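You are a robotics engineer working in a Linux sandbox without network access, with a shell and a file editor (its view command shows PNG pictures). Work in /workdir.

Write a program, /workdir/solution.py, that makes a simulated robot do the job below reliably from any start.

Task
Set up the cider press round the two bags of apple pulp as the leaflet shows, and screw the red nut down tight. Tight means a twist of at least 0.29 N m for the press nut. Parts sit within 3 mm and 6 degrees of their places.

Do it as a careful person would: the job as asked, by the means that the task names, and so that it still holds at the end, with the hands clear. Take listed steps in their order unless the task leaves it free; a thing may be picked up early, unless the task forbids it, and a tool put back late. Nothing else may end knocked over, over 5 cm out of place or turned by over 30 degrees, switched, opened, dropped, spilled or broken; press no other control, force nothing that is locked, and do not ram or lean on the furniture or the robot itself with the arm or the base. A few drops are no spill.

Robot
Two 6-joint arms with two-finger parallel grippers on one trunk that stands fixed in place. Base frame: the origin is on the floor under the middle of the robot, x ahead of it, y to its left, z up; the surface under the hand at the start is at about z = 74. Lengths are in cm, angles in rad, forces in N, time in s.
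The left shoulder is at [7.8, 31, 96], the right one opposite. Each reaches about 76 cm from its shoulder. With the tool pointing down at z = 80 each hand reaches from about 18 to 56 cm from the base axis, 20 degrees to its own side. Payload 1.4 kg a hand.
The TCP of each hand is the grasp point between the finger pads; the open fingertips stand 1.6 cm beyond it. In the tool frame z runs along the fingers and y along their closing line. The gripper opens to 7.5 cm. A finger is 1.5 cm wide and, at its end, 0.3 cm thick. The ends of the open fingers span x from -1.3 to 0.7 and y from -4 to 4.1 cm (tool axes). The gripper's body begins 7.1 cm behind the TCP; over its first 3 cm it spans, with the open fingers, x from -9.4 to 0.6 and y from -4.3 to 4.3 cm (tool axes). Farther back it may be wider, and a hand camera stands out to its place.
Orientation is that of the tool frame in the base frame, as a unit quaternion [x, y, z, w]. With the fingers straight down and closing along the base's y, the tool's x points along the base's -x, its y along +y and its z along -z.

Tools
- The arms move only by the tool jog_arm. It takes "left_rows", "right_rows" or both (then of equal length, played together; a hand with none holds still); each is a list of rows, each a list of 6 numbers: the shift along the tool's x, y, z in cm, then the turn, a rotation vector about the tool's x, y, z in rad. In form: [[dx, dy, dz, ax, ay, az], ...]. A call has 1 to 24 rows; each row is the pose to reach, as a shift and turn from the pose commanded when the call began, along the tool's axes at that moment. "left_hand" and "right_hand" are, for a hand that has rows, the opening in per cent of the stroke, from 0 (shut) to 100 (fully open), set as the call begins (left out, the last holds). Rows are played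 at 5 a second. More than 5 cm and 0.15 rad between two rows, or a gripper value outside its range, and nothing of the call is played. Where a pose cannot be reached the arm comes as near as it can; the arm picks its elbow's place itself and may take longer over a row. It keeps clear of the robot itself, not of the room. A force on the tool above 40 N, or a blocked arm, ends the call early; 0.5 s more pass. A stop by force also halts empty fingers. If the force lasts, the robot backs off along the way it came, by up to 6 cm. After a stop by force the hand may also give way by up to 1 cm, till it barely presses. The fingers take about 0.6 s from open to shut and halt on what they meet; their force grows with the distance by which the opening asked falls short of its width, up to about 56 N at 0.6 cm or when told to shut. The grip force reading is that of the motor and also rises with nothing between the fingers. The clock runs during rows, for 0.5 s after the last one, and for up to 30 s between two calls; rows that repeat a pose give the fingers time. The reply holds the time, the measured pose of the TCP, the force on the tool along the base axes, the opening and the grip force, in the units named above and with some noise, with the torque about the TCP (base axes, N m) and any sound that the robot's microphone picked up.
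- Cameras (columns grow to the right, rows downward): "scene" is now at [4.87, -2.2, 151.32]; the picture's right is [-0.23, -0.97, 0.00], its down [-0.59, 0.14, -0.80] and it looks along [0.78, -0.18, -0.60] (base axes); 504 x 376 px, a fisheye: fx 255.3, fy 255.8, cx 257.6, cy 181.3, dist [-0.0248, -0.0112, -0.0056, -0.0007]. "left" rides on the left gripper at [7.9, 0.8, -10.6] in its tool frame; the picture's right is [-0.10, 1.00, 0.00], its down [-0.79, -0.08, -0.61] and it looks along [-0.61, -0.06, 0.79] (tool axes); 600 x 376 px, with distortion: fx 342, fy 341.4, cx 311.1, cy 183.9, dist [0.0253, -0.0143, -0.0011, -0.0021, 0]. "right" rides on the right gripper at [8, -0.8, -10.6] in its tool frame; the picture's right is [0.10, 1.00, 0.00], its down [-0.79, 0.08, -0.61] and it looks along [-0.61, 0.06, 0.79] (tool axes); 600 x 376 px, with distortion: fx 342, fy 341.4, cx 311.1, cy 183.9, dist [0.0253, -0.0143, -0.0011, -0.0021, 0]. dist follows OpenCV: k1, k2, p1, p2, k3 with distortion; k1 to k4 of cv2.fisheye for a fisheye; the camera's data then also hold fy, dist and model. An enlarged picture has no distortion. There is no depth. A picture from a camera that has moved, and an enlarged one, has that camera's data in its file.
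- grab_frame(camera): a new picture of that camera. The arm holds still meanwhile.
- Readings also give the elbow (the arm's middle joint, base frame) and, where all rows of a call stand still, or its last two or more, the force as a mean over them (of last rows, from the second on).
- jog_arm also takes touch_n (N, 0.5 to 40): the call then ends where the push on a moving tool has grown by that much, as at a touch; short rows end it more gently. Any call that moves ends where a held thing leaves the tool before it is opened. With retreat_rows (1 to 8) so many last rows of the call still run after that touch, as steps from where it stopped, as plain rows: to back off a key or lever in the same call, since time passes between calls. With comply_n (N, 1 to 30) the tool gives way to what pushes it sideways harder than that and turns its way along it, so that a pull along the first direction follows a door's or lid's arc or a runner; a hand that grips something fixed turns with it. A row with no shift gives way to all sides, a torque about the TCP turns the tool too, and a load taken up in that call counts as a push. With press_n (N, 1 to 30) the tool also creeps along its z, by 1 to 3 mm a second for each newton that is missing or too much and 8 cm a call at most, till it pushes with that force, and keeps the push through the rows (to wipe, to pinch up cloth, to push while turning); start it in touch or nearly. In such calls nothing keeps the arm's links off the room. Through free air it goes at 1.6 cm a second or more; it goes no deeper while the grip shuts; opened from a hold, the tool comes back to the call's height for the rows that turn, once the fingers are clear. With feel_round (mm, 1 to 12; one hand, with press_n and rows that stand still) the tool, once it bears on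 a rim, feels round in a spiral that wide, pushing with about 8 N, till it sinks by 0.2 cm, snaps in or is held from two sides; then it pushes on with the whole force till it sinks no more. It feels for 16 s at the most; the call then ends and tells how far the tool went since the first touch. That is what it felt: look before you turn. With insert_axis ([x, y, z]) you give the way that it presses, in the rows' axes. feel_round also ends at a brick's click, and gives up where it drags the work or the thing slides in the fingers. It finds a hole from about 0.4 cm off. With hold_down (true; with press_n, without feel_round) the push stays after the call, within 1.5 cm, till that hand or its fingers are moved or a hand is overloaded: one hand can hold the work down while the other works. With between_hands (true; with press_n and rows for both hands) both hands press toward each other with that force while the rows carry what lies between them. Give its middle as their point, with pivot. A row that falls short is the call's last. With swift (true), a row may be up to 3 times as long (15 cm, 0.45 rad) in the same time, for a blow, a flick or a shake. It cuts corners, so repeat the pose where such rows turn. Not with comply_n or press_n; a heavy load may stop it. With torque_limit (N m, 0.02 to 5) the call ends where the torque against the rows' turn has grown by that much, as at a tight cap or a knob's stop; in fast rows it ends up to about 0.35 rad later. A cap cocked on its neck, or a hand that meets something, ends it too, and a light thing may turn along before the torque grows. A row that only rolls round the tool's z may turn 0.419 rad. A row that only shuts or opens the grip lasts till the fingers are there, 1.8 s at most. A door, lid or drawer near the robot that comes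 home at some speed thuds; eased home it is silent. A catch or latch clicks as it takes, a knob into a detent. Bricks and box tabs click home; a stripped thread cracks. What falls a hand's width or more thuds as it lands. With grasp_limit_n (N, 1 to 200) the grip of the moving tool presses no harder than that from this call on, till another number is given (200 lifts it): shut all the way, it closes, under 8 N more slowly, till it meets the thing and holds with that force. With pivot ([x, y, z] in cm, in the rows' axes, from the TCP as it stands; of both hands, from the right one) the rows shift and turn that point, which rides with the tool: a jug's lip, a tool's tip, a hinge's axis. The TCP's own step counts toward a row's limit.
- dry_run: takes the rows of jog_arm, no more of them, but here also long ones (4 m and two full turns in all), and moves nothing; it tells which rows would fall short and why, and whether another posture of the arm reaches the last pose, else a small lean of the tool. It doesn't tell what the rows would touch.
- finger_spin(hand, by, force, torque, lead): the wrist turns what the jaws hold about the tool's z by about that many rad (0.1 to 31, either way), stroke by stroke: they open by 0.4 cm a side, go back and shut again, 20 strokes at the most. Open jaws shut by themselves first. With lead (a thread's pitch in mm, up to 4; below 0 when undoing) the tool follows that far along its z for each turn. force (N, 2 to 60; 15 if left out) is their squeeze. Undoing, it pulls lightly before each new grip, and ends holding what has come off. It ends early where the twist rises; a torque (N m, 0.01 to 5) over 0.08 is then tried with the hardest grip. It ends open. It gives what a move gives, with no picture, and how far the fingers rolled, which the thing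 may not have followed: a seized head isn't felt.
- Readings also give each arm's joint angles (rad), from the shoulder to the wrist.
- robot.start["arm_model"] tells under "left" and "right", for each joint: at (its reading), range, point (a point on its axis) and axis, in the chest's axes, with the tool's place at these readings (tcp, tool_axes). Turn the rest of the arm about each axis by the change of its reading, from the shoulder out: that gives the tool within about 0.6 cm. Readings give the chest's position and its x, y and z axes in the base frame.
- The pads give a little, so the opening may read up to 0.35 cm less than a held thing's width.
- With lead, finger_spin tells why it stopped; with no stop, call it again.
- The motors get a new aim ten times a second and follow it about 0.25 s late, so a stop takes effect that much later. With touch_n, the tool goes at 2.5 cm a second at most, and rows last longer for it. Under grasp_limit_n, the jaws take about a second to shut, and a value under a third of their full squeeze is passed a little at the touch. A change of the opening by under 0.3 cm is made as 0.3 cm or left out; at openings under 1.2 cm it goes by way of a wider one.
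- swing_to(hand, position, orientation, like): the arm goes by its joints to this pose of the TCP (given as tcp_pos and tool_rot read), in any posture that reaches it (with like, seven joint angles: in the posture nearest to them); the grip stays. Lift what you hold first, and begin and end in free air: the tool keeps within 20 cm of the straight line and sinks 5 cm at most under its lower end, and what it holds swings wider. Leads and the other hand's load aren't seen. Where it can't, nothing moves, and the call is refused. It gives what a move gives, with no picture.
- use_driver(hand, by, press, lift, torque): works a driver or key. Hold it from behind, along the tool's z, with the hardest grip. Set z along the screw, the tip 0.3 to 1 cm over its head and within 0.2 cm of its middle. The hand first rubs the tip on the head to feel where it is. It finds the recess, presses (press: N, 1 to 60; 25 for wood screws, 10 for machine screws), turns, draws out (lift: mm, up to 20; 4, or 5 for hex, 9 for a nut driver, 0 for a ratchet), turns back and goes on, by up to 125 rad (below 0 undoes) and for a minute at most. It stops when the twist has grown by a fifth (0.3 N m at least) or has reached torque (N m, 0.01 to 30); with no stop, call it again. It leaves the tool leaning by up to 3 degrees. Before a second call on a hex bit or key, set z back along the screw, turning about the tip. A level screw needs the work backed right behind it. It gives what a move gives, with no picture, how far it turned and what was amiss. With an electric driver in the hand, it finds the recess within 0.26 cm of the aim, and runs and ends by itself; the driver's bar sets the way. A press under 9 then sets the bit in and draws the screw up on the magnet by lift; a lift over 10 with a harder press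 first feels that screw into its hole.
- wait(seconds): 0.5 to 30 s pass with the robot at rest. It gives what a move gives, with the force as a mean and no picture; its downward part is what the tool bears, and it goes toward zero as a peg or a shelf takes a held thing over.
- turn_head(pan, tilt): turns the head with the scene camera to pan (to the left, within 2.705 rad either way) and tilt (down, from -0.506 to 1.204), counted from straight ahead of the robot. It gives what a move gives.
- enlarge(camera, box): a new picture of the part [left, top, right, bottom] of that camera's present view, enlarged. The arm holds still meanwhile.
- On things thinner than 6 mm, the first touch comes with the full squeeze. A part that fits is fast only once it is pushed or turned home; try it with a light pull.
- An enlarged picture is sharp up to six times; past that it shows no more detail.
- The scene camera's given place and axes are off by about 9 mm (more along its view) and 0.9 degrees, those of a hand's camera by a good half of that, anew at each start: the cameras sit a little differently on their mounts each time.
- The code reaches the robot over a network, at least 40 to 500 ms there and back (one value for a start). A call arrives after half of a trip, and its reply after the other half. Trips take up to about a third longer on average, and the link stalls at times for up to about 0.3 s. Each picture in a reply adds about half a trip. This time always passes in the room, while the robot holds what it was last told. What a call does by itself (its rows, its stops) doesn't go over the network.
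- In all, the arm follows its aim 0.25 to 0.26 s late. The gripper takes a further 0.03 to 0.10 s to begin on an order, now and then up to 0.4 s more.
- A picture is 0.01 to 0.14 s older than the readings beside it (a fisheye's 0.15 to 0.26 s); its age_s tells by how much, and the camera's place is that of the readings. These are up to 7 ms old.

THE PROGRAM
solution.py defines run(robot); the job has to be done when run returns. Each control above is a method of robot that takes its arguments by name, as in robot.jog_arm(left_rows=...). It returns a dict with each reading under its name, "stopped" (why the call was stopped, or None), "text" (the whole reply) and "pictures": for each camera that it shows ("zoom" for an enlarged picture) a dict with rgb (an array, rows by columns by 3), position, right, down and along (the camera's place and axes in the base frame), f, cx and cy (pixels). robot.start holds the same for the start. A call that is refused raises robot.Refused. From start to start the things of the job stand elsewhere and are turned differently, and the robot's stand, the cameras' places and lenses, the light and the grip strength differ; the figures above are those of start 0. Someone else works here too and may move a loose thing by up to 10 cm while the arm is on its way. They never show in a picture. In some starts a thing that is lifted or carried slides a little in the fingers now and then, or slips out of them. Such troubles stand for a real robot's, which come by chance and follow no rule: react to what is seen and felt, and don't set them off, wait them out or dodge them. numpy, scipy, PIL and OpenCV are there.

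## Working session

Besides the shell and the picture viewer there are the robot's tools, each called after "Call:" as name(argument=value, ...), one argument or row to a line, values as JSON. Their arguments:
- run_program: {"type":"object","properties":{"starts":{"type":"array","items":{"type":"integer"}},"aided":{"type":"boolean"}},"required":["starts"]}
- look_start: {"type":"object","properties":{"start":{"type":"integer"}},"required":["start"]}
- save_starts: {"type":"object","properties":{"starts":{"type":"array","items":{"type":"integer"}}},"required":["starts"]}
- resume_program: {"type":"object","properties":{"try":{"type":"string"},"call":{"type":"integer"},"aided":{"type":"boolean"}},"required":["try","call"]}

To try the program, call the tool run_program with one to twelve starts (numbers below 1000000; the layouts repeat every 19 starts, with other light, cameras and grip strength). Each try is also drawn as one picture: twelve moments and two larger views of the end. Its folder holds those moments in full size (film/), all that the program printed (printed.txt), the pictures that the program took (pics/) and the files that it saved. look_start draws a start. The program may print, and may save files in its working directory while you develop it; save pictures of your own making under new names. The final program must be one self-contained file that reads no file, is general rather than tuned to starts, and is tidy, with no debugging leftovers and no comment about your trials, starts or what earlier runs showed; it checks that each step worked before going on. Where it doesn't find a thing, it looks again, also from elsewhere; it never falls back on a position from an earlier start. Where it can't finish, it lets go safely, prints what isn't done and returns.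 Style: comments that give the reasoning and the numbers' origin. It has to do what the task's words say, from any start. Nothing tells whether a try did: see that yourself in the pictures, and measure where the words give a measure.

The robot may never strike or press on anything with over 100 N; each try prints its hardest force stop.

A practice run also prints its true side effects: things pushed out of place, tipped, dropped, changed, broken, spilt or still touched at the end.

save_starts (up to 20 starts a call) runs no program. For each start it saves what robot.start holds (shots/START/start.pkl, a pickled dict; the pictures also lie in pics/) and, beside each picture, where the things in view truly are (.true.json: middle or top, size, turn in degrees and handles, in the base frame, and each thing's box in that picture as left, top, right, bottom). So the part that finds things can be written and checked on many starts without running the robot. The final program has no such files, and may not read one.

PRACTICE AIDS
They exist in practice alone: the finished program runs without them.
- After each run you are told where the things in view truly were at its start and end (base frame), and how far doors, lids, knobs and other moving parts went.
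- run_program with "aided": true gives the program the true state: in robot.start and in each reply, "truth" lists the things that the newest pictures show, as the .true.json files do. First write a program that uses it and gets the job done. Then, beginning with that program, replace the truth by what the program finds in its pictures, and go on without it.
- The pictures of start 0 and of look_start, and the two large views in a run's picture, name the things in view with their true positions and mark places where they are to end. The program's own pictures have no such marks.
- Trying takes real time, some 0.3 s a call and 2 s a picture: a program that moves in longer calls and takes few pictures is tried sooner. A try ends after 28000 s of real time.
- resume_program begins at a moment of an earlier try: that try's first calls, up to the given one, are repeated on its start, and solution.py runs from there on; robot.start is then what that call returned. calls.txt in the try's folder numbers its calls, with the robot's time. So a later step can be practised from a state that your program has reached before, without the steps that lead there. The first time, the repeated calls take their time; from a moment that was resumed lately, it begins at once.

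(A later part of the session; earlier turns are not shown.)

View /workdir/pics/m.png

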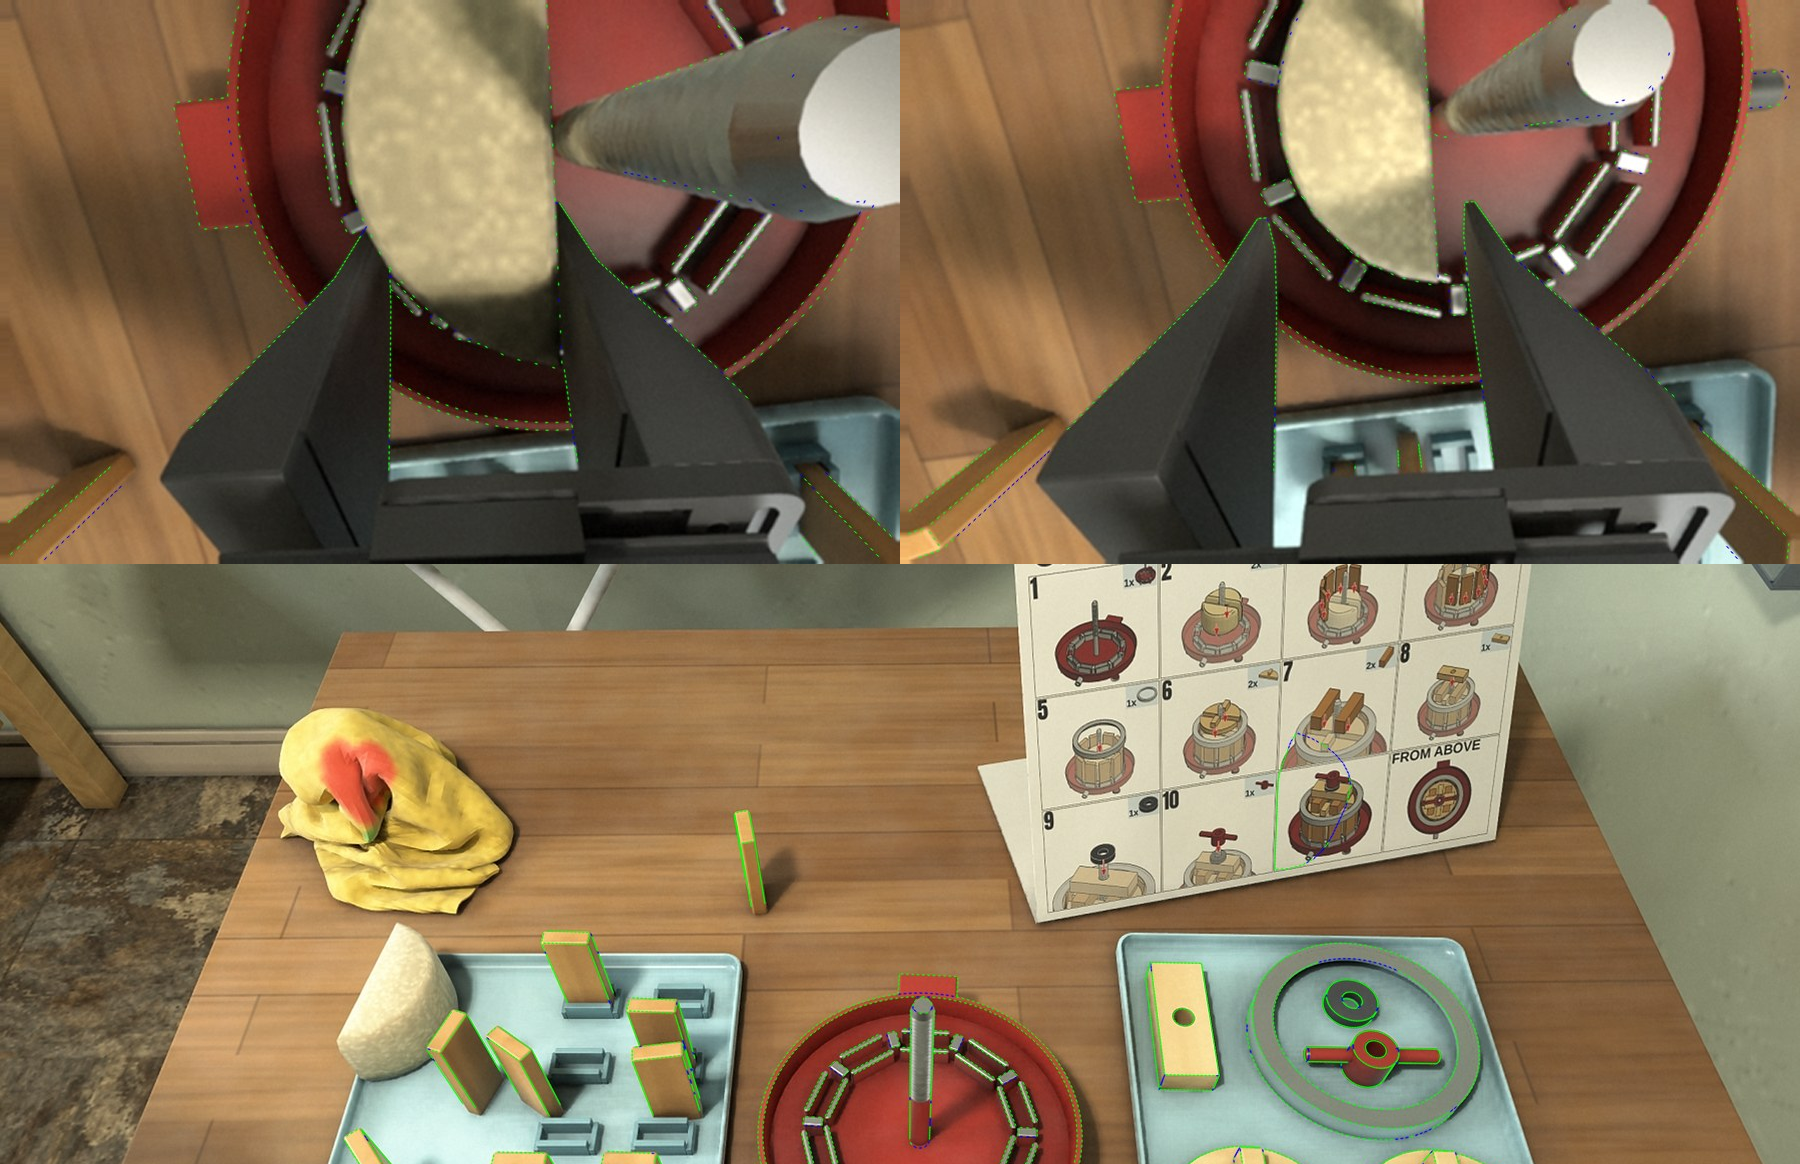

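```bash
cd /workdir; ls; wc -l src/*.py exp/*.py; cat build.py; cat src/a_geom.py src/b_view.py
```

```text
build.py
data
dev.py
exp
mont.py
pics
runs
shots
solution.py
src
start0
tab.py
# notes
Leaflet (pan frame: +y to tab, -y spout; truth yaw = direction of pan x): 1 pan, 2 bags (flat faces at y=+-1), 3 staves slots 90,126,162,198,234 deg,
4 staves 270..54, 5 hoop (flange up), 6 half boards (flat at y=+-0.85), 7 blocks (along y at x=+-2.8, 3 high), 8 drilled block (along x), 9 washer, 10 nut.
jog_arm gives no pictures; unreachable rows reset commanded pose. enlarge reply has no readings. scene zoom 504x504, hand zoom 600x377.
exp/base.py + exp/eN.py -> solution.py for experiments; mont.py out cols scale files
exp/kin.py: analytic fk/ik verified. enlarge box must be inside the picture. runs/006_start4/log.pkl = calibration set (scene zooms + hand pics of the pan).
Robot's base plate (z~88, x<~14) hides near strip & must be avoided. Keep prints short (run_program echoes them).
calib sets now runs/007_start{4,9}/log.pkl (load() in exp/base.py; files >40MB get lost at restarts). Two starts in one run_program call run in parallel.
   300 src/a_geom.py
   286 src/b_view.py
   194 src/c_parts.py
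   256 src/d_survey.py
   254 src/e_arm.py
   160 src/f_plan.py
   161 src/g_bench.py
   111 src/h_work.py
    75 exp/allfit.py
    37 exp/ba.py
    18 exp/bagfit.py
    48 exp/base.py
    19 exp/colours.py
    26 exp/dbg.py
    13 exp/dettest.py
    11 exp/e1.py
    25 exp/e2.py
    43 exp/e3.py
    17 exp/e4.py
    30 exp/e5.py
    16 exp/e6.py
    37 exp/e7.py
    18 exp/e8.py
    37 exp/feas.py
    44 exp/fingerfit.py
    49 exp/kin.py
    26 exp/panfit.py
  2311 total
import glob,sys
s=''.join(open(f).read() for f in sorted(glob.glob('src/*.py')))+''.join('\n\n'+open(f).read() for f in sys.argv[1:])
open('solution.py','w').write(s); compile(s,'solution.py','exec'); print(len(s.splitlines()),'lines')
import functools
import itertools

import cv2
import numpy as np
from scipy.spatial import ConvexHull
from scipy.spatial.transform import Rotation

# --------------------------------------------------------------------------
# Poses: 4 x 4 matrices, lengths in cm
# --------------------------------------------------------------------------

EX, EY, EZ = np.eye(3)
rad = np.radians


def unit(v):
    v = np.asarray(v, float)
    return v / np.maximum(np.linalg.norm(v, axis=-1, keepdims=True), 1e-12)


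def dot(a, b):
    return (a * b).sum(-1)


def rot(vector):
    shape = np.shape(vector)
    return Rotation.from_rotvec(np.reshape(vector, (-1, 3))).as_matrix().reshape(shape + (3,))


def rot_vector(R):
    return Rotation.from_matrix(R.reshape(-1, 3, 3)).as_rotvec().reshape(R.shape[:-1])


def pose(R=np.eye(3), p=(0, 0, 0)):
    """One pose, or a stack of them if R or p is a stack."""
    R, p = np.asarray(R, float), np.asarray(p, float)
    T = np.zeros(np.broadcast_shapes(R.shape[:-2], p.shape[:-1]) + (4, 4))
    T[..., :3, :3], T[..., :3, 3], T[..., 3, 3] = R, p, 1
    return T


def shift(x=0.0, y=0.0, z=0.0):
    return pose(p=(x, y, z))


def turned(about_x=0.0, about_y=0.0, about_z=0.0):
    """A turn by a rotation vector in degrees."""
    return pose(rot(rad([about_x, about_y, about_z])))


def flat(x=0.0, y=0.0, z=0.0, yaw=0.0):
    return pose(rot(yaw * EZ), (x, y, z))


def inv(T):
    R = np.swapaxes(T[..., :3, :3], -1, -2)
    return pose(R, -(R @ T[..., :3, 3:])[..., 0])


def apply(T, points):
    return points @ np.swapaxes(T[..., :3, :3], -1, -2) + T[..., None, :3, 3]


def to_row(T):
    """A pose as shift and rotation vector, the form of a jog_arm row."""
    return np.concatenate([T[..., :3, 3], rot_vector(T[..., :3, :3])], -1)


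def from_row(row):
    row = np.asarray(row, float)
    return pose(rot(row[..., 3:]), row[..., :3])


def between(A, B, fractions):
    """Poses on the straight way from A to B."""
    return A @ from_row(np.multiply.outer(fractions, to_row(inv(A) @ B)))


def gap(A, B):
    """Distance (cm) and angle (rad) between two poses."""
    row = to_row(inv(A) @ B)
    return np.linalg.norm(row[..., :3], axis=-1), np.linalg.norm(row[..., 3:], axis=-1)


def yaw_of(T):
    return np.arctan2(T[1, 0], T[0, 0])


def tilt_of(T):
    return np.arccos(np.clip(T[2, 2], -1, 1))


def wrap(angle):
    return (angle + np.pi) % (2 * np.pi) - np.pi


# --------------------------------------------------------------------------
# Shapes: solids for sight lines and clearance, edges for matching pictures
# --------------------------------------------------------------------------

def in_box(points, low, high):
    """The indices of the points in a box; heights are tested first, as they rule out most."""
    near = np.flatnonzero(points[:, 2] < high[2])
    return near[((points[near] > low) & (points[near] < high)).all(1)]


class Solid:
    """Planes (normal . x <= offset), cut by a cylinder and bored by another, both about local z."""

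    def __init__(self, normals, offsets, frame, bounds, outer=None, bore=None):
        self.normals, self.offsets = np.array(normals, float), np.array(offsets, float)
        self.to_local, self.outer, self.bore = inv(frame), outer, bore
        self.corners = apply(frame, np.array(list(itertools.product(*zip(*bounds)))))
        self.low, self.high = self.corners.min(0), self.corners.max(0)

    def distance(self, points):
        """Signed distance; exact for boxes and cylinders, too small off the corners of a hull."""
        p = points @ self.to_local[:3, :3].T + self.to_local[:3, 3]
        d = self.normals @ p.T - self.offsets[:, None]
        if len(d) > 6:
            return d.max(0)
        if self.outer:
            d = np.vstack([d, np.hypot(p[:, 0], p[:, 1]) - self.outer])
        if self.bore:
            d = np.vstack([d, self.bore - np.hypot(p[:, 0], p[:, 1])])
        return np.sqrt((np.maximum(d, 0) ** 2).sum(0)) + np.minimum(d.max(0), 0)

    def entry(self, eye, rays):
        """The multiple of each ray at which it first meets the solid (inf: never)."""
        o = self.to_local[:3, :3] @ eye + self.to_local[:3, 3]
        v = rays @ self.to_local[:3, :3].T
        speed = self.normals @ v.T + 1e-12
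        t = (self.offsets - self.normals @ o)[:, None] / speed
        near = np.where(speed < 0, t, 0).max(0).clip(0)
        far = np.where(speed > 0, t, np.inf).min(0)

        def cylinder(radius):
            a, b = v[:, 0] ** 2 + v[:, 1] ** 2 + 1e-12, v[:, :2] @ o[:2]
            half = np.sqrt(np.maximum(b * b - a * (o[:2] @ o[:2] - radius ** 2), 0))
            return (-b - half) / a, (-b + half) / a

        if self.outer:
            first, last = cylinder(self.outer)
            near, far = np.maximum(near, first), np.minimum(far, last)
        if self.bore:
            first, last = cylinder(self.bore)
            near = np.where((near >= first) & (near < last), last, near)
        return np.where(near < far, near, np.inf)


class Shape:
    """A rigid thing, built up from boxes, cylinders and hulls.

    An edge sample holds a point, the edge's direction, the normals of the two faces
    that meet there, the radius to which it is rounded, and whether it shows as a
    crease too or only as an outline. A rounded edge's point lies on the rounding's
    axis, so that the side of a cylinder is just an edge with a large radius. Its shade
    tells whether the first face is known to be lighter (1) or darker (-1) than what adjoins it.
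    """

    def __init__(self, spacing=0.3):
        self.spacing, self.shade = spacing, 0
        self.solids, self.samples, self.surface = [], [], []

    def _edge(self, frame, points, along, face_a, face_b, radius, crease):
        R, ones = frame[:3, :3], np.ones((len(points), 1))
        self.samples.append(np.hstack(
            [apply(frame, points)] + [ones * v @ R.T for v in (along, face_a, face_b)]
            + [ones * radius, ones * crease, ones * self.shade]))

    def _steps(self, length):
        n = max(1, int(length / self.spacing + 0.613))
        return (np.arange(n)[:, None] + 0.5) / n

    def line(self, a, b, face_a, face_b, radius=0.0, crease=True, frame=np.eye(4)):
        a, b = np.array(a, float), np.array(b, float)
        points = a + (b - a) * self._steps(np.linalg.norm(b - a))
        self._edge(frame, points, unit(b - a), face_a, face_b, radius, crease)

    def arc(self, r, z, up, out=1, span=(0, 2 * np.pi), radius=0.0, crease=True, frame=np.eye(4)):
        """The rim between a flat face (up = +-1) and a round one (out = -1 for a bore)."""
        a = span[0] + (span[1] - span[0]) * self._steps(r * (span[1] - span[0]))
        radial = np.cos(a) * EX + np.sin(a) * EY
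        points = radial * (r - out * radius) + (z - up * radius) * EZ
        self._edge(frame, points, np.cross(EZ, radial), up * EZ, out * radial, radius, crease)

    def sides(self, r, z0, z1, span=(0, 2 * np.pi), frame=np.eye(4)):
        """The outline of a cylinder's wall, in four sectors."""
        a = np.linspace(*span, 5)[:, None] + 1e-3
        radial = np.cos(a) * EX + np.sin(a) * EY
        for n0, n1 in zip(radial, radial[1:]):
            self.line(z0 * EZ, z1 * EZ, n0, n1, r, False, frame)

    def box(self, low, high, radius=0.0, bore=None, frame=np.eye(4), edges="all"):
        low, high = np.array(low, float), np.array(high, float)
        self.solids.append(Solid(np.r_[np.eye(3), -np.eye(3)], np.r_[high, -low], frame, (low, high), bore=bore))
        middle, half = (low + high) / 2, (high - low) / 2 - radius
        for k, si, sj in itertools.product(range(3), (-1, 1), (-1, 1)):
            along, ni, nj = np.eye(3)[k], si * np.eye(3)[k - 1], sj * np.eye(3)[k - 2]
            if edges == "all" or (edges == "top" and (ni + nj)[2] > 0):
                point = middle + (ni + nj) * half
                self.line(point - along * half, point + along * half, ni, nj, radius, True, frame)
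        if bore:
            self.arc(bore, high[2], 1, -1, frame=frame)
            self.arc(bore, low[2], -1, -1, frame=frame)
        return self

    def cylinder(self, r, z0, z1, bore=None, radius=0.0, frame=np.eye(4), rims=(-1, 1)):
        self.solids.append(Solid([EZ, -EZ], [z1, -z0], frame, ((-r, -r, z0), (r, r, z1)), r, bore))
        for up in rims:
            self.arc(r, z1 if up > 0 else z0, up, radius=radius, frame=frame)
            if bore:
                self.arc(bore, z1 if up > 0 else z0, up, -1, frame=frame)
        if rims:
            self.sides(r, z0 + radius, z1 - radius, frame=frame)
        return self

    def half_disc(self, r, chord, z0, z1, frame=np.eye(4)):
        """The part of a cylinder beyond the plane y = chord."""
        self.solids.append(Solid([EZ, -EZ, -EY], [z1, -z0, -chord], frame, ((-r, chord, z0), (r, r, z1)), r))
        a = np.arcsin(chord / r)
        x = r * np.cos(a)
        for s, z in ((-1, z0), (1, z1)):
            self.arc(r, z, s, span=(a, np.pi - a), frame=frame)
            self.line((-x, chord, z), (x, chord, z), s * EZ, -EY, frame=frame)
            self.line((s * x, chord, z0), (s * x, chord, z1), -EY, (s * x / r, chord / r, 0), frame=frame)
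        self.sides(r, z0, z1, (a, np.pi - a), frame)
        return self

    def hull(self, corners):
        hull = ConvexHull(np.reshape(corners, (-1, 3)))
        planes = np.unique(hull.equations.round(3), axis=0)
        self.solids.append(Solid(planes[:, :3], -planes[:, 3], np.eye(4), (hull.min_bound, hull.max_bound)))
        return self

    def loft(self, rings, creases=(), levels=None):
        """The edges of a skin over rings of corners, which follow each other along z.

        creases: the corners whose edges show as lines; levels: the rings that make edges.
        """
        rings = np.array(rings, float)
        following = np.roll(rings, -1, axis=1)
        faces = unit(np.cross(following[1:] - rings[:-1], rings[1:] - following[:-1]))
        faces *= np.sign(dot(faces, rings[:-1] - rings[:-1].mean(1, keepdims=True)).sum())
        cap = np.ones_like(faces[:1]) * EZ * np.sign(rings[-1, 0, 2] - rings[0, 0, 2])
        capped = np.concatenate([-cap, faces, cap])
        for i, j in np.ndindex(rings.shape[:2]):
            if i < len(faces):
                self.line(rings[i, j], rings[i + 1, j], faces[i, j - 1], faces[i, j], crease=j in creases)
            if levels is None or i in levels:
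                self.line(rings[i, j], following[i, j], capped[i, j], capped[i + 1, j], crease=False)
        return self

    def finish(self, reach):
        """reach: the radius about the origin within which the whole shape lies."""
        self.reach = reach
        self.corners = np.vstack([solid.corners for solid in self.solids])
        self.edges = np.vstack(self.samples) if self.samples else np.zeros((0, 15))
        return self

    def distance(self, points, within=np.inf):
        """Signed distance of each point, as far as it is under `within`."""
        nearest = np.full(len(points), float(within))
< truncated lines 331-356 >
...       return self.T if self.parent is None else self.parent.world @ self.T

    def place(self, T):
        self.T = T if self.parent is None else inv(self.parent.world) @ T

    def hang_on(self, parent):
        T, self.parent = self.world, parent
        self.place(T)

    def rides_on(self, other):
        return self is other or (self.parent is not None and self.parent.rides_on(other))


# --------------------------------------------------------------------------
# Pictures, and fitting shapes to the edges in them
# --------------------------------------------------------------------------

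DIRECTIONS = 12     # edge directions told apart in the coarse search, 15 degrees each


def camera_pose(picture):
    axes = np.array([picture["right"], picture["down"], picture["along"]]).T
    return pose(Rotation.from_matrix(axes).as_matrix(), picture["position"])


def sample(image, uv):
    """Bilinear values of an image at pixel places of any shape."""
    places = uv.reshape(-1, 2).astype(np.float32)
    padded = np.resize(places, (len(places) // 1000 + 1, 1000, 2))   # remap limits each side's length
    values = cv2.remap(image, padded, None, cv2.INTER_LINEAR, borderMode=cv2.BORDER_REPLICATE)
    return values.reshape((-1,) + image.shape[2:])[:len(places)].reshape(uv.shape[:-1] + image.shape[2:])


class View:
    """A picture freed of distortion, with its edges, taken by the camera at a node."""

    def __init__(self, picture, camera):
        self.camera = camera
        self.f = np.array([picture["f"], picture.get("fy", picture["f"])])
        self.centre = np.array([picture["cx"], picture["cy"]])
        rgb = picture["rgb"]
        if picture.get("model") == "radial":
            K = np.array([[self.f[0], 0, self.centre[0]], [0, self.f[1], self.centre[1]], [0, 0, 1]])
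            maps = cv2.initUndistortRectifyMap(K, np.array(picture["dist"]), None, K,
                                               rgb.shape[1::-1], cv2.CV_32FC1)
            rgb = cv2.remap(rgb, *maps, cv2.INTER_CUBIC, borderMode=cv2.BORDER_REPLICATE)
        self.rgb, self.size = rgb, np.array(rgb.shape[1::-1])
        self.smooth = cv2.GaussianBlur(rgb.astype(np.float32), (0, 0), 0.9)
        self._find_edges()

    def _find_edges(self):
        # The root of the brightness evens out edges in light and in shadow. Colour
        # differences count double: they tell things apart, where shadows change only brightness.
        r, g, b = np.moveaxis(np.sqrt(self.smooth + 10), 2, 0)
        channels = np.dstack([(r + g + b) / 3, (r - b), (r + b) / 2 - g])
        self.dx = cv2.Scharr(channels, cv2.CV_32F, 1, 0) / 32
        self.dy = cv2.Scharr(channels, cv2.CV_32F, 0, 1) / 32
        xx, yy, xy = dot(self.dx, self.dx), dot(self.dy, self.dy), dot(self.dx, self.dy)
        xx, yy, xy = (cv2.GaussianBlur(m, (0, 0), 0.7) for m in (xx, yy, xy))
        strength = np.sqrt(np.hypot(xx - yy, 2 * xy))
        angle = np.arctan2(2 * xy, xx - yy) / 2
        # Most of a picture is plain, so its lower quartile of gradients measures the grain.
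        self.floor = max(0.05, 3.0 * float(np.percentile(strength, 25)))
        grid = np.dstack(np.meshgrid(*(np.arange(n, dtype=np.float32) for n in self.size)))
        step = np.dstack([np.cos(angle), np.sin(angle)])
        ridge = strength > self.floor
        for side in (-1, 1):
            ridge &= strength >= cv2.remap(strength, grid + side * step, None, cv2.INTER_LINEAR)
        self.ridge, self.angle = ridge, angle

    def distances(self):
        """For each edge direction, every pixel's distance to the nearest such edge."""
        maps = []
        for k in range(DIRECTIONS):
            alike = np.cos(2 * (self.angle - k * np.pi / DIRECTIONS)) > np.cos(2 * rad(17))
            maps.append(cv2.distanceTransform((~(self.ridge & alike)).astype(np.uint8), cv2.DIST_L2, 3))
        return np.array(maps).ravel()

    def colours(self):
        """Coarse colour masks. They are taken relative to the table's wood, which cancels a colour cast."""
        r, g, b = np.moveaxis(np.log(self.smooth + 8), 2, 0)
        wood = (r - b > 0.35) & (r - 2 * g + b < 0.25) & (g > 4.2)
        r, g, b = (c - np.median(c[wood] if wood.any() else c) for c in (r, g, b))
        warmth, redness = r - b, r - 2 * g + b
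        masks = dict(red=redness > 0.35, wood=(warmth > -0.33) & (redness < 0.3),
                     pale=(warmth < 0.15) & ((warmth > -0.72) | (g > 0.6)) & (g > -0.9), grey=(warmth < -0.35) & (g < 0.4))
        return {name: mask.ravel() for name, mask in masks.items()}

    def pixel(self, uv):
        u, v = ((uv[..., k] + 0.5).astype(np.int32).clip(0, self.size[k] - 1) for k in (0, 1))
        return v * int(self.size[0]) + u

    def edge_distance(self, uv, normals):
        k = np.rint(np.arctan2(normals[..., 1], normals[..., 0]) * DIRECTIONS / np.pi).astype(int)
        return self.distances.take(k % DIRECTIONS * self.size.prod() + self.pixel(uv))

    def in_picture(self, p):
        """The pixels of points that are given in the camera's frame."""
        depth = np.maximum(p[..., 2], 0.5)
        return np.stack([p[..., k] / depth * float(self.f[k]) + float(self.centre[k]) for k in (0, 1)], -1)

    def project(self, points):
        return self.in_picture(apply(inv(self.camera.world), points))

    def rays(self, uv):
        xy = (uv - self.centre) / self.f
        return np.concatenate([xy, np.ones_like(xy[..., :1])], -1) @ self.camera.world[:3, :3].T

    def on_level(self, uv, z):
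        """Where the sight lines through these pixels meet the level z."""
        eye, rays = self.camera.world[:3, 3], self.rays(uv)
        return eye + rays * ((z - eye[2]) / rays[..., 2:])

    def inside(self, uv, margin=3):
        return ((uv > margin) & (uv < self.size - 1 - margin)).all(-1)

    def first_hit(self, rays, bodies):
        """For each ray, how far it gets, and which of the bodies stops it (-1: none)."""
        eye = self.camera.world[:3, 3]
        hits = [np.full(len(rays), 1e9)]
        for body in bodies:
            local = inv(body.world)
            hits.append(body.shape.entry(local[:3, :3] @ eye + local[:3, 3], rays @ local[:3, :3].T))
        return np.min(hits, axis=0), np.argmin(hits, axis=0) - 1


class Outline:
    """The edge samples of one body that show in one view."""

    def __init__(self, view, body, blockers, clip=True):
        self.view, self.body = view, body
        self.index = np.arange(len(body.shape.edges))
        keep = self.update() & (view.inside(self.uv) | (not clip))
        if body.kind and body.kind.sunk:
            keep &= self.points[:, 2] > body.kind.sunk * (abs(body.world[2, 2]) > 0.9)
        if keep.any():
            # The solids have sharp edges, which stand 0.41 radii proud of rounded ones. The test
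            # is made outside them, so that no edge hides behind its own faces.
            proud = 0.05 + 0.45 * np.minimum(body.shape.edges[:, 12:13], 1.0)
            rays = (self.points + proud * self.outward - view.camera.world[:3, 3])[keep]
            reach, _ = view.first_hit(rays, blockers)
            keep[keep] = reach > 1 - 0.1 / np.linalg.norm(rays, axis=1)
        self.index = self.index[keep]
        self.update()

    def update(self):
        """Projects the samples anew; returns which of them face the camera."""
        view, T, E = self.view, self.body.world, self.body.shape.edges[self.index]
        camera = view.camera.world
        axis = apply(T, E[:, :3])
        along, face_a, face_b = (E[:, k:k + 3] @ T[:3, :3].T for k in (3, 6, 9))
        sight = unit(axis - camera[:3, 3])
        radius = E[:, 12:13]
        lean = radius[:, 0] / np.linalg.norm(axis - camera[:3, 3], axis=1)
        front_a, front_b = dot(face_a, sight) < -lean, dot(face_b, sight) < -lean
        self.silhouette = front_a != front_b
        middle, across = unit(face_a + face_b), np.cross(along, sight)
        side = unit(across) * np.sign(dot(across, middle))[:, None]
        self.outward = np.where(self.silhouette[:, None], side, middle)
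        self.points = axis + radius * self.outward
        p = apply(inv(camera), self.points)
        depth = np.maximum(p[:, 2:], 1e-3)
        self.uv = p[:, :2] / depth * view.f + view.centre
        # slope: pixels moved for each cm that a point moves in the world
        self.slope = (camera[:3, :2].T - (p[:, :2] / depth)[..., None] * camera[:3, 2]) \
            * (view.f / depth)[..., None]
        tangent = unit(dot(self.slope, along[:, None]))
        self.normals = tangent[:, ::-1] * [1, -1]
        away = np.where(self.silhouette[:, None], side, face_b)
        self.normals *= np.where(dot(self.normals, dot(self.slope, away[:, None])) < 0, -1, 1)[:, None]
        self.shade = E[:, 14]
        seen = self.silhouette | (front_a & front_b & (E[:, 13] > 0))
        return seen & (p[:, 2] > 2) & (np.linalg.norm(across, axis=1) > 0.25)

    def motion(self, node):
        """Pixels that each sample moves for a small shift and turn of a node, in its own axes."""
        sign = int(self.body.rides_on(node)) - int(self.view.camera.rides_on(node))
        T = node.world
        lever = np.cross((self.points - T[:3, 3])[:, None], self.slope)
        return sign * np.concatenate([self.slope @ T[:3, :3], lever @ T[:3, :3]], -1)

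    def match(self, window):
        """The offset (px) along each normal to the best edge within about `window`, and its weight."""
        view = self.view
        steps = np.arange(-np.ceil(2 * window + 1), np.ceil(2 * window + 1) + 0.1, 0.5)
        uv = self.uv[:, None] + self.normals[:, None] * steps[:, None]
        dx, dy = sample(view.dx, uv), sample(view.dy, uv)
        nx, ny = self.normals[:, 0, None, None], self.normals[:, 1, None, None]
        rise = dx * nx + dy * ny
        across = np.linalg.norm(rise, axis=-1)
        along = np.linalg.norm(dx * ny - dy * nx, axis=-1)
        before, here, after = across[:, :-2], across[:, 1:-1], across[:, 2:]
        peak = (here >= before) & (here > after) & (here > view.floor) & (along[:, 1:-1] < 0.6 * here)
        # Shade is judged in green, in which steel and the red pan differ most.
        peak &= (rise[:, 1:-1, 0] - rise[:, 1:-1, 2] * 2 / 3) * self.shade[:, None] <= 0
        merit = peak * here / (here + 3 * view.floor) * np.exp(-0.5 * (steps[1:-1] / window) ** 2)
        rows, best = np.arange(len(uv)), merit.argmax(1)
        a, b, c = before[rows, best], here[rows, best], after[rows, best]
        offset = steps[1:-1][best] + 0.25 * ((a - c) / np.minimum(a - 2 * b + c, -1e-9)).clip(-1, 1)
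        return offset, peak[rows, best] * b / (b + view.floor)

    def found(self, within=1.5):
        """Which samples have an edge of the picture right on them."""
        if not len(self.index):
            return np.zeros(0, bool)
        offset, weight = self.match(within)
        return (weight > 0) & (np.abs(offset) < within)


def spread(shift_cm, turn_deg, T=np.eye(4), pivot=None):
    """A prior: how far a node may be off, along and about its own axes (one sigma).

    With the node's pose T in some frame given, the numbers are meant along that frame's
    axes instead, and with a pivot, the turns are about that point of the frame.
    """
    sigmas = np.r_[np.ones(3) * shift_cm, rad(np.ones(3) * turn_deg)]
    motions = np.eye(6)
    if pivot is not None:
        motions[:3, 3:] = np.cross(np.eye(3), T[:3, 3] - pivot).T
    return (np.kron(np.eye(2), T[:3, :3].T) @ motions * sigmas)[:, sigmas > 0]


def root(covariance):
    """The spread that has this covariance."""
    values, vectors = np.linalg.eigh(covariance)
    return (vectors * np.sqrt(values.clip(0)))[:, values > 1e-10]


def search(outlines, node, prior, tries=1500):
    """Moves a node to where its outlines best lie on edges, anywhere within the prior.

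    Random poses are scored, the best kept and varied, with ever less slack.
    """
    outlines = [o for o in outlines if len(o.index)]
    total = sum(len(o.index) for o in outlines)
    if total < 8:
        return
    rng = np.random.default_rng(0)
    thin = max(1, round(total / 250))
    motions = [(o.motion(node)[::thin] @ prior).astype(np.float32) for o in outlines]
    pixels = np.sqrt(np.mean(np.concatenate(motions) ** 2) * 2 * prior.shape[1])
    best, scale = np.zeros((1, prior.shape[1])), 1.2
    while True:
        slack = max(1.2, 0.22 * scale * pixels)
        tried = best[rng.integers(len(best), size=tries)] + scale * rng.normal(size=(tries, prior.shape[1]))
        tried = np.r_[best, tried].astype(np.float32)
        score = np.zeros(len(tried))
        for o, motion in zip(outlines, motions):
            uv = o.uv[::thin].astype(np.float32) + np.tensordot(tried, motion, (1, 2))
            score += (1 / (1 + (o.view.edge_distance(uv, o.normals[::thin]) / slack) ** 2)).sum(1)
        score = score * thin / total - 0.004 * (tried ** 2).sum(1)
        best = tried[np.argsort(-score)[:40]]
        if scale * pixels < 1.5:
            break
        scale *= 0.62
    node.T = node.T @ from_row(prior @ best[0])
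    for o in outlines:
        o.update()


def refine(outlines, priors, means=None, windows=(3.0, 2.0, 1.5, 1.2, 1.0)):
    """Least-squares fit of several nodes at once; returns each node's remaining covariance.

    priors maps a node to its spread, means to the pose about which that spread holds.
    """
    outlines = [o for o in outlines if len(o.index)]
    nodes = list(priors)
    ends = np.cumsum([priors[n].shape[1] for n in nodes])
    state = np.concatenate([np.linalg.pinv(priors[n]) @ to_row(inv((means or {}).get(n, n.T)) @ n.T)
                            for n in nodes])
    for window in windows:
        information, pull = np.eye(len(state)), -state
        for o in outlines:
            offset, weight = o.match(window)
            # Neighbouring samples share their errors, so each counts as if good to 1.5 px only.
            weight = weight / (1 + (offset / (0.7 * window)) ** 2) ** 2 / 1.5 ** 2
            J = np.hstack([dot(np.swapaxes(o.motion(n) @ priors[n], 1, 2), o.normals[:, None])
                           for n in nodes])
            information += J.T @ (J * weight[:, None])
            pull += J.T @ (offset * weight)
        step = np.linalg.solve(information, pull)
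        state = state + step
        for node, part in zip(nodes, np.split(step, ends[:-1])):
            node.T = node.T @ from_row(priors[node] @ part)
        for o in outlines:
            o.update()
    covariance = np.linalg.inv(information)
    return {n: priors[n] @ covariance[b - priors[n].shape[1]:b, b - priors[n].shape[1]:b] @ priors[n].T
            for n, b in zip(nodes, ends)}


def agreement(outlines):
    """The share of the samples that lie on an edge, and how many samples there are."""
    found = np.concatenate([o.found() for o in outlines] + [np.zeros(0, bool)])
    return (found.mean() if len(found) else 0.0), len(found)
```

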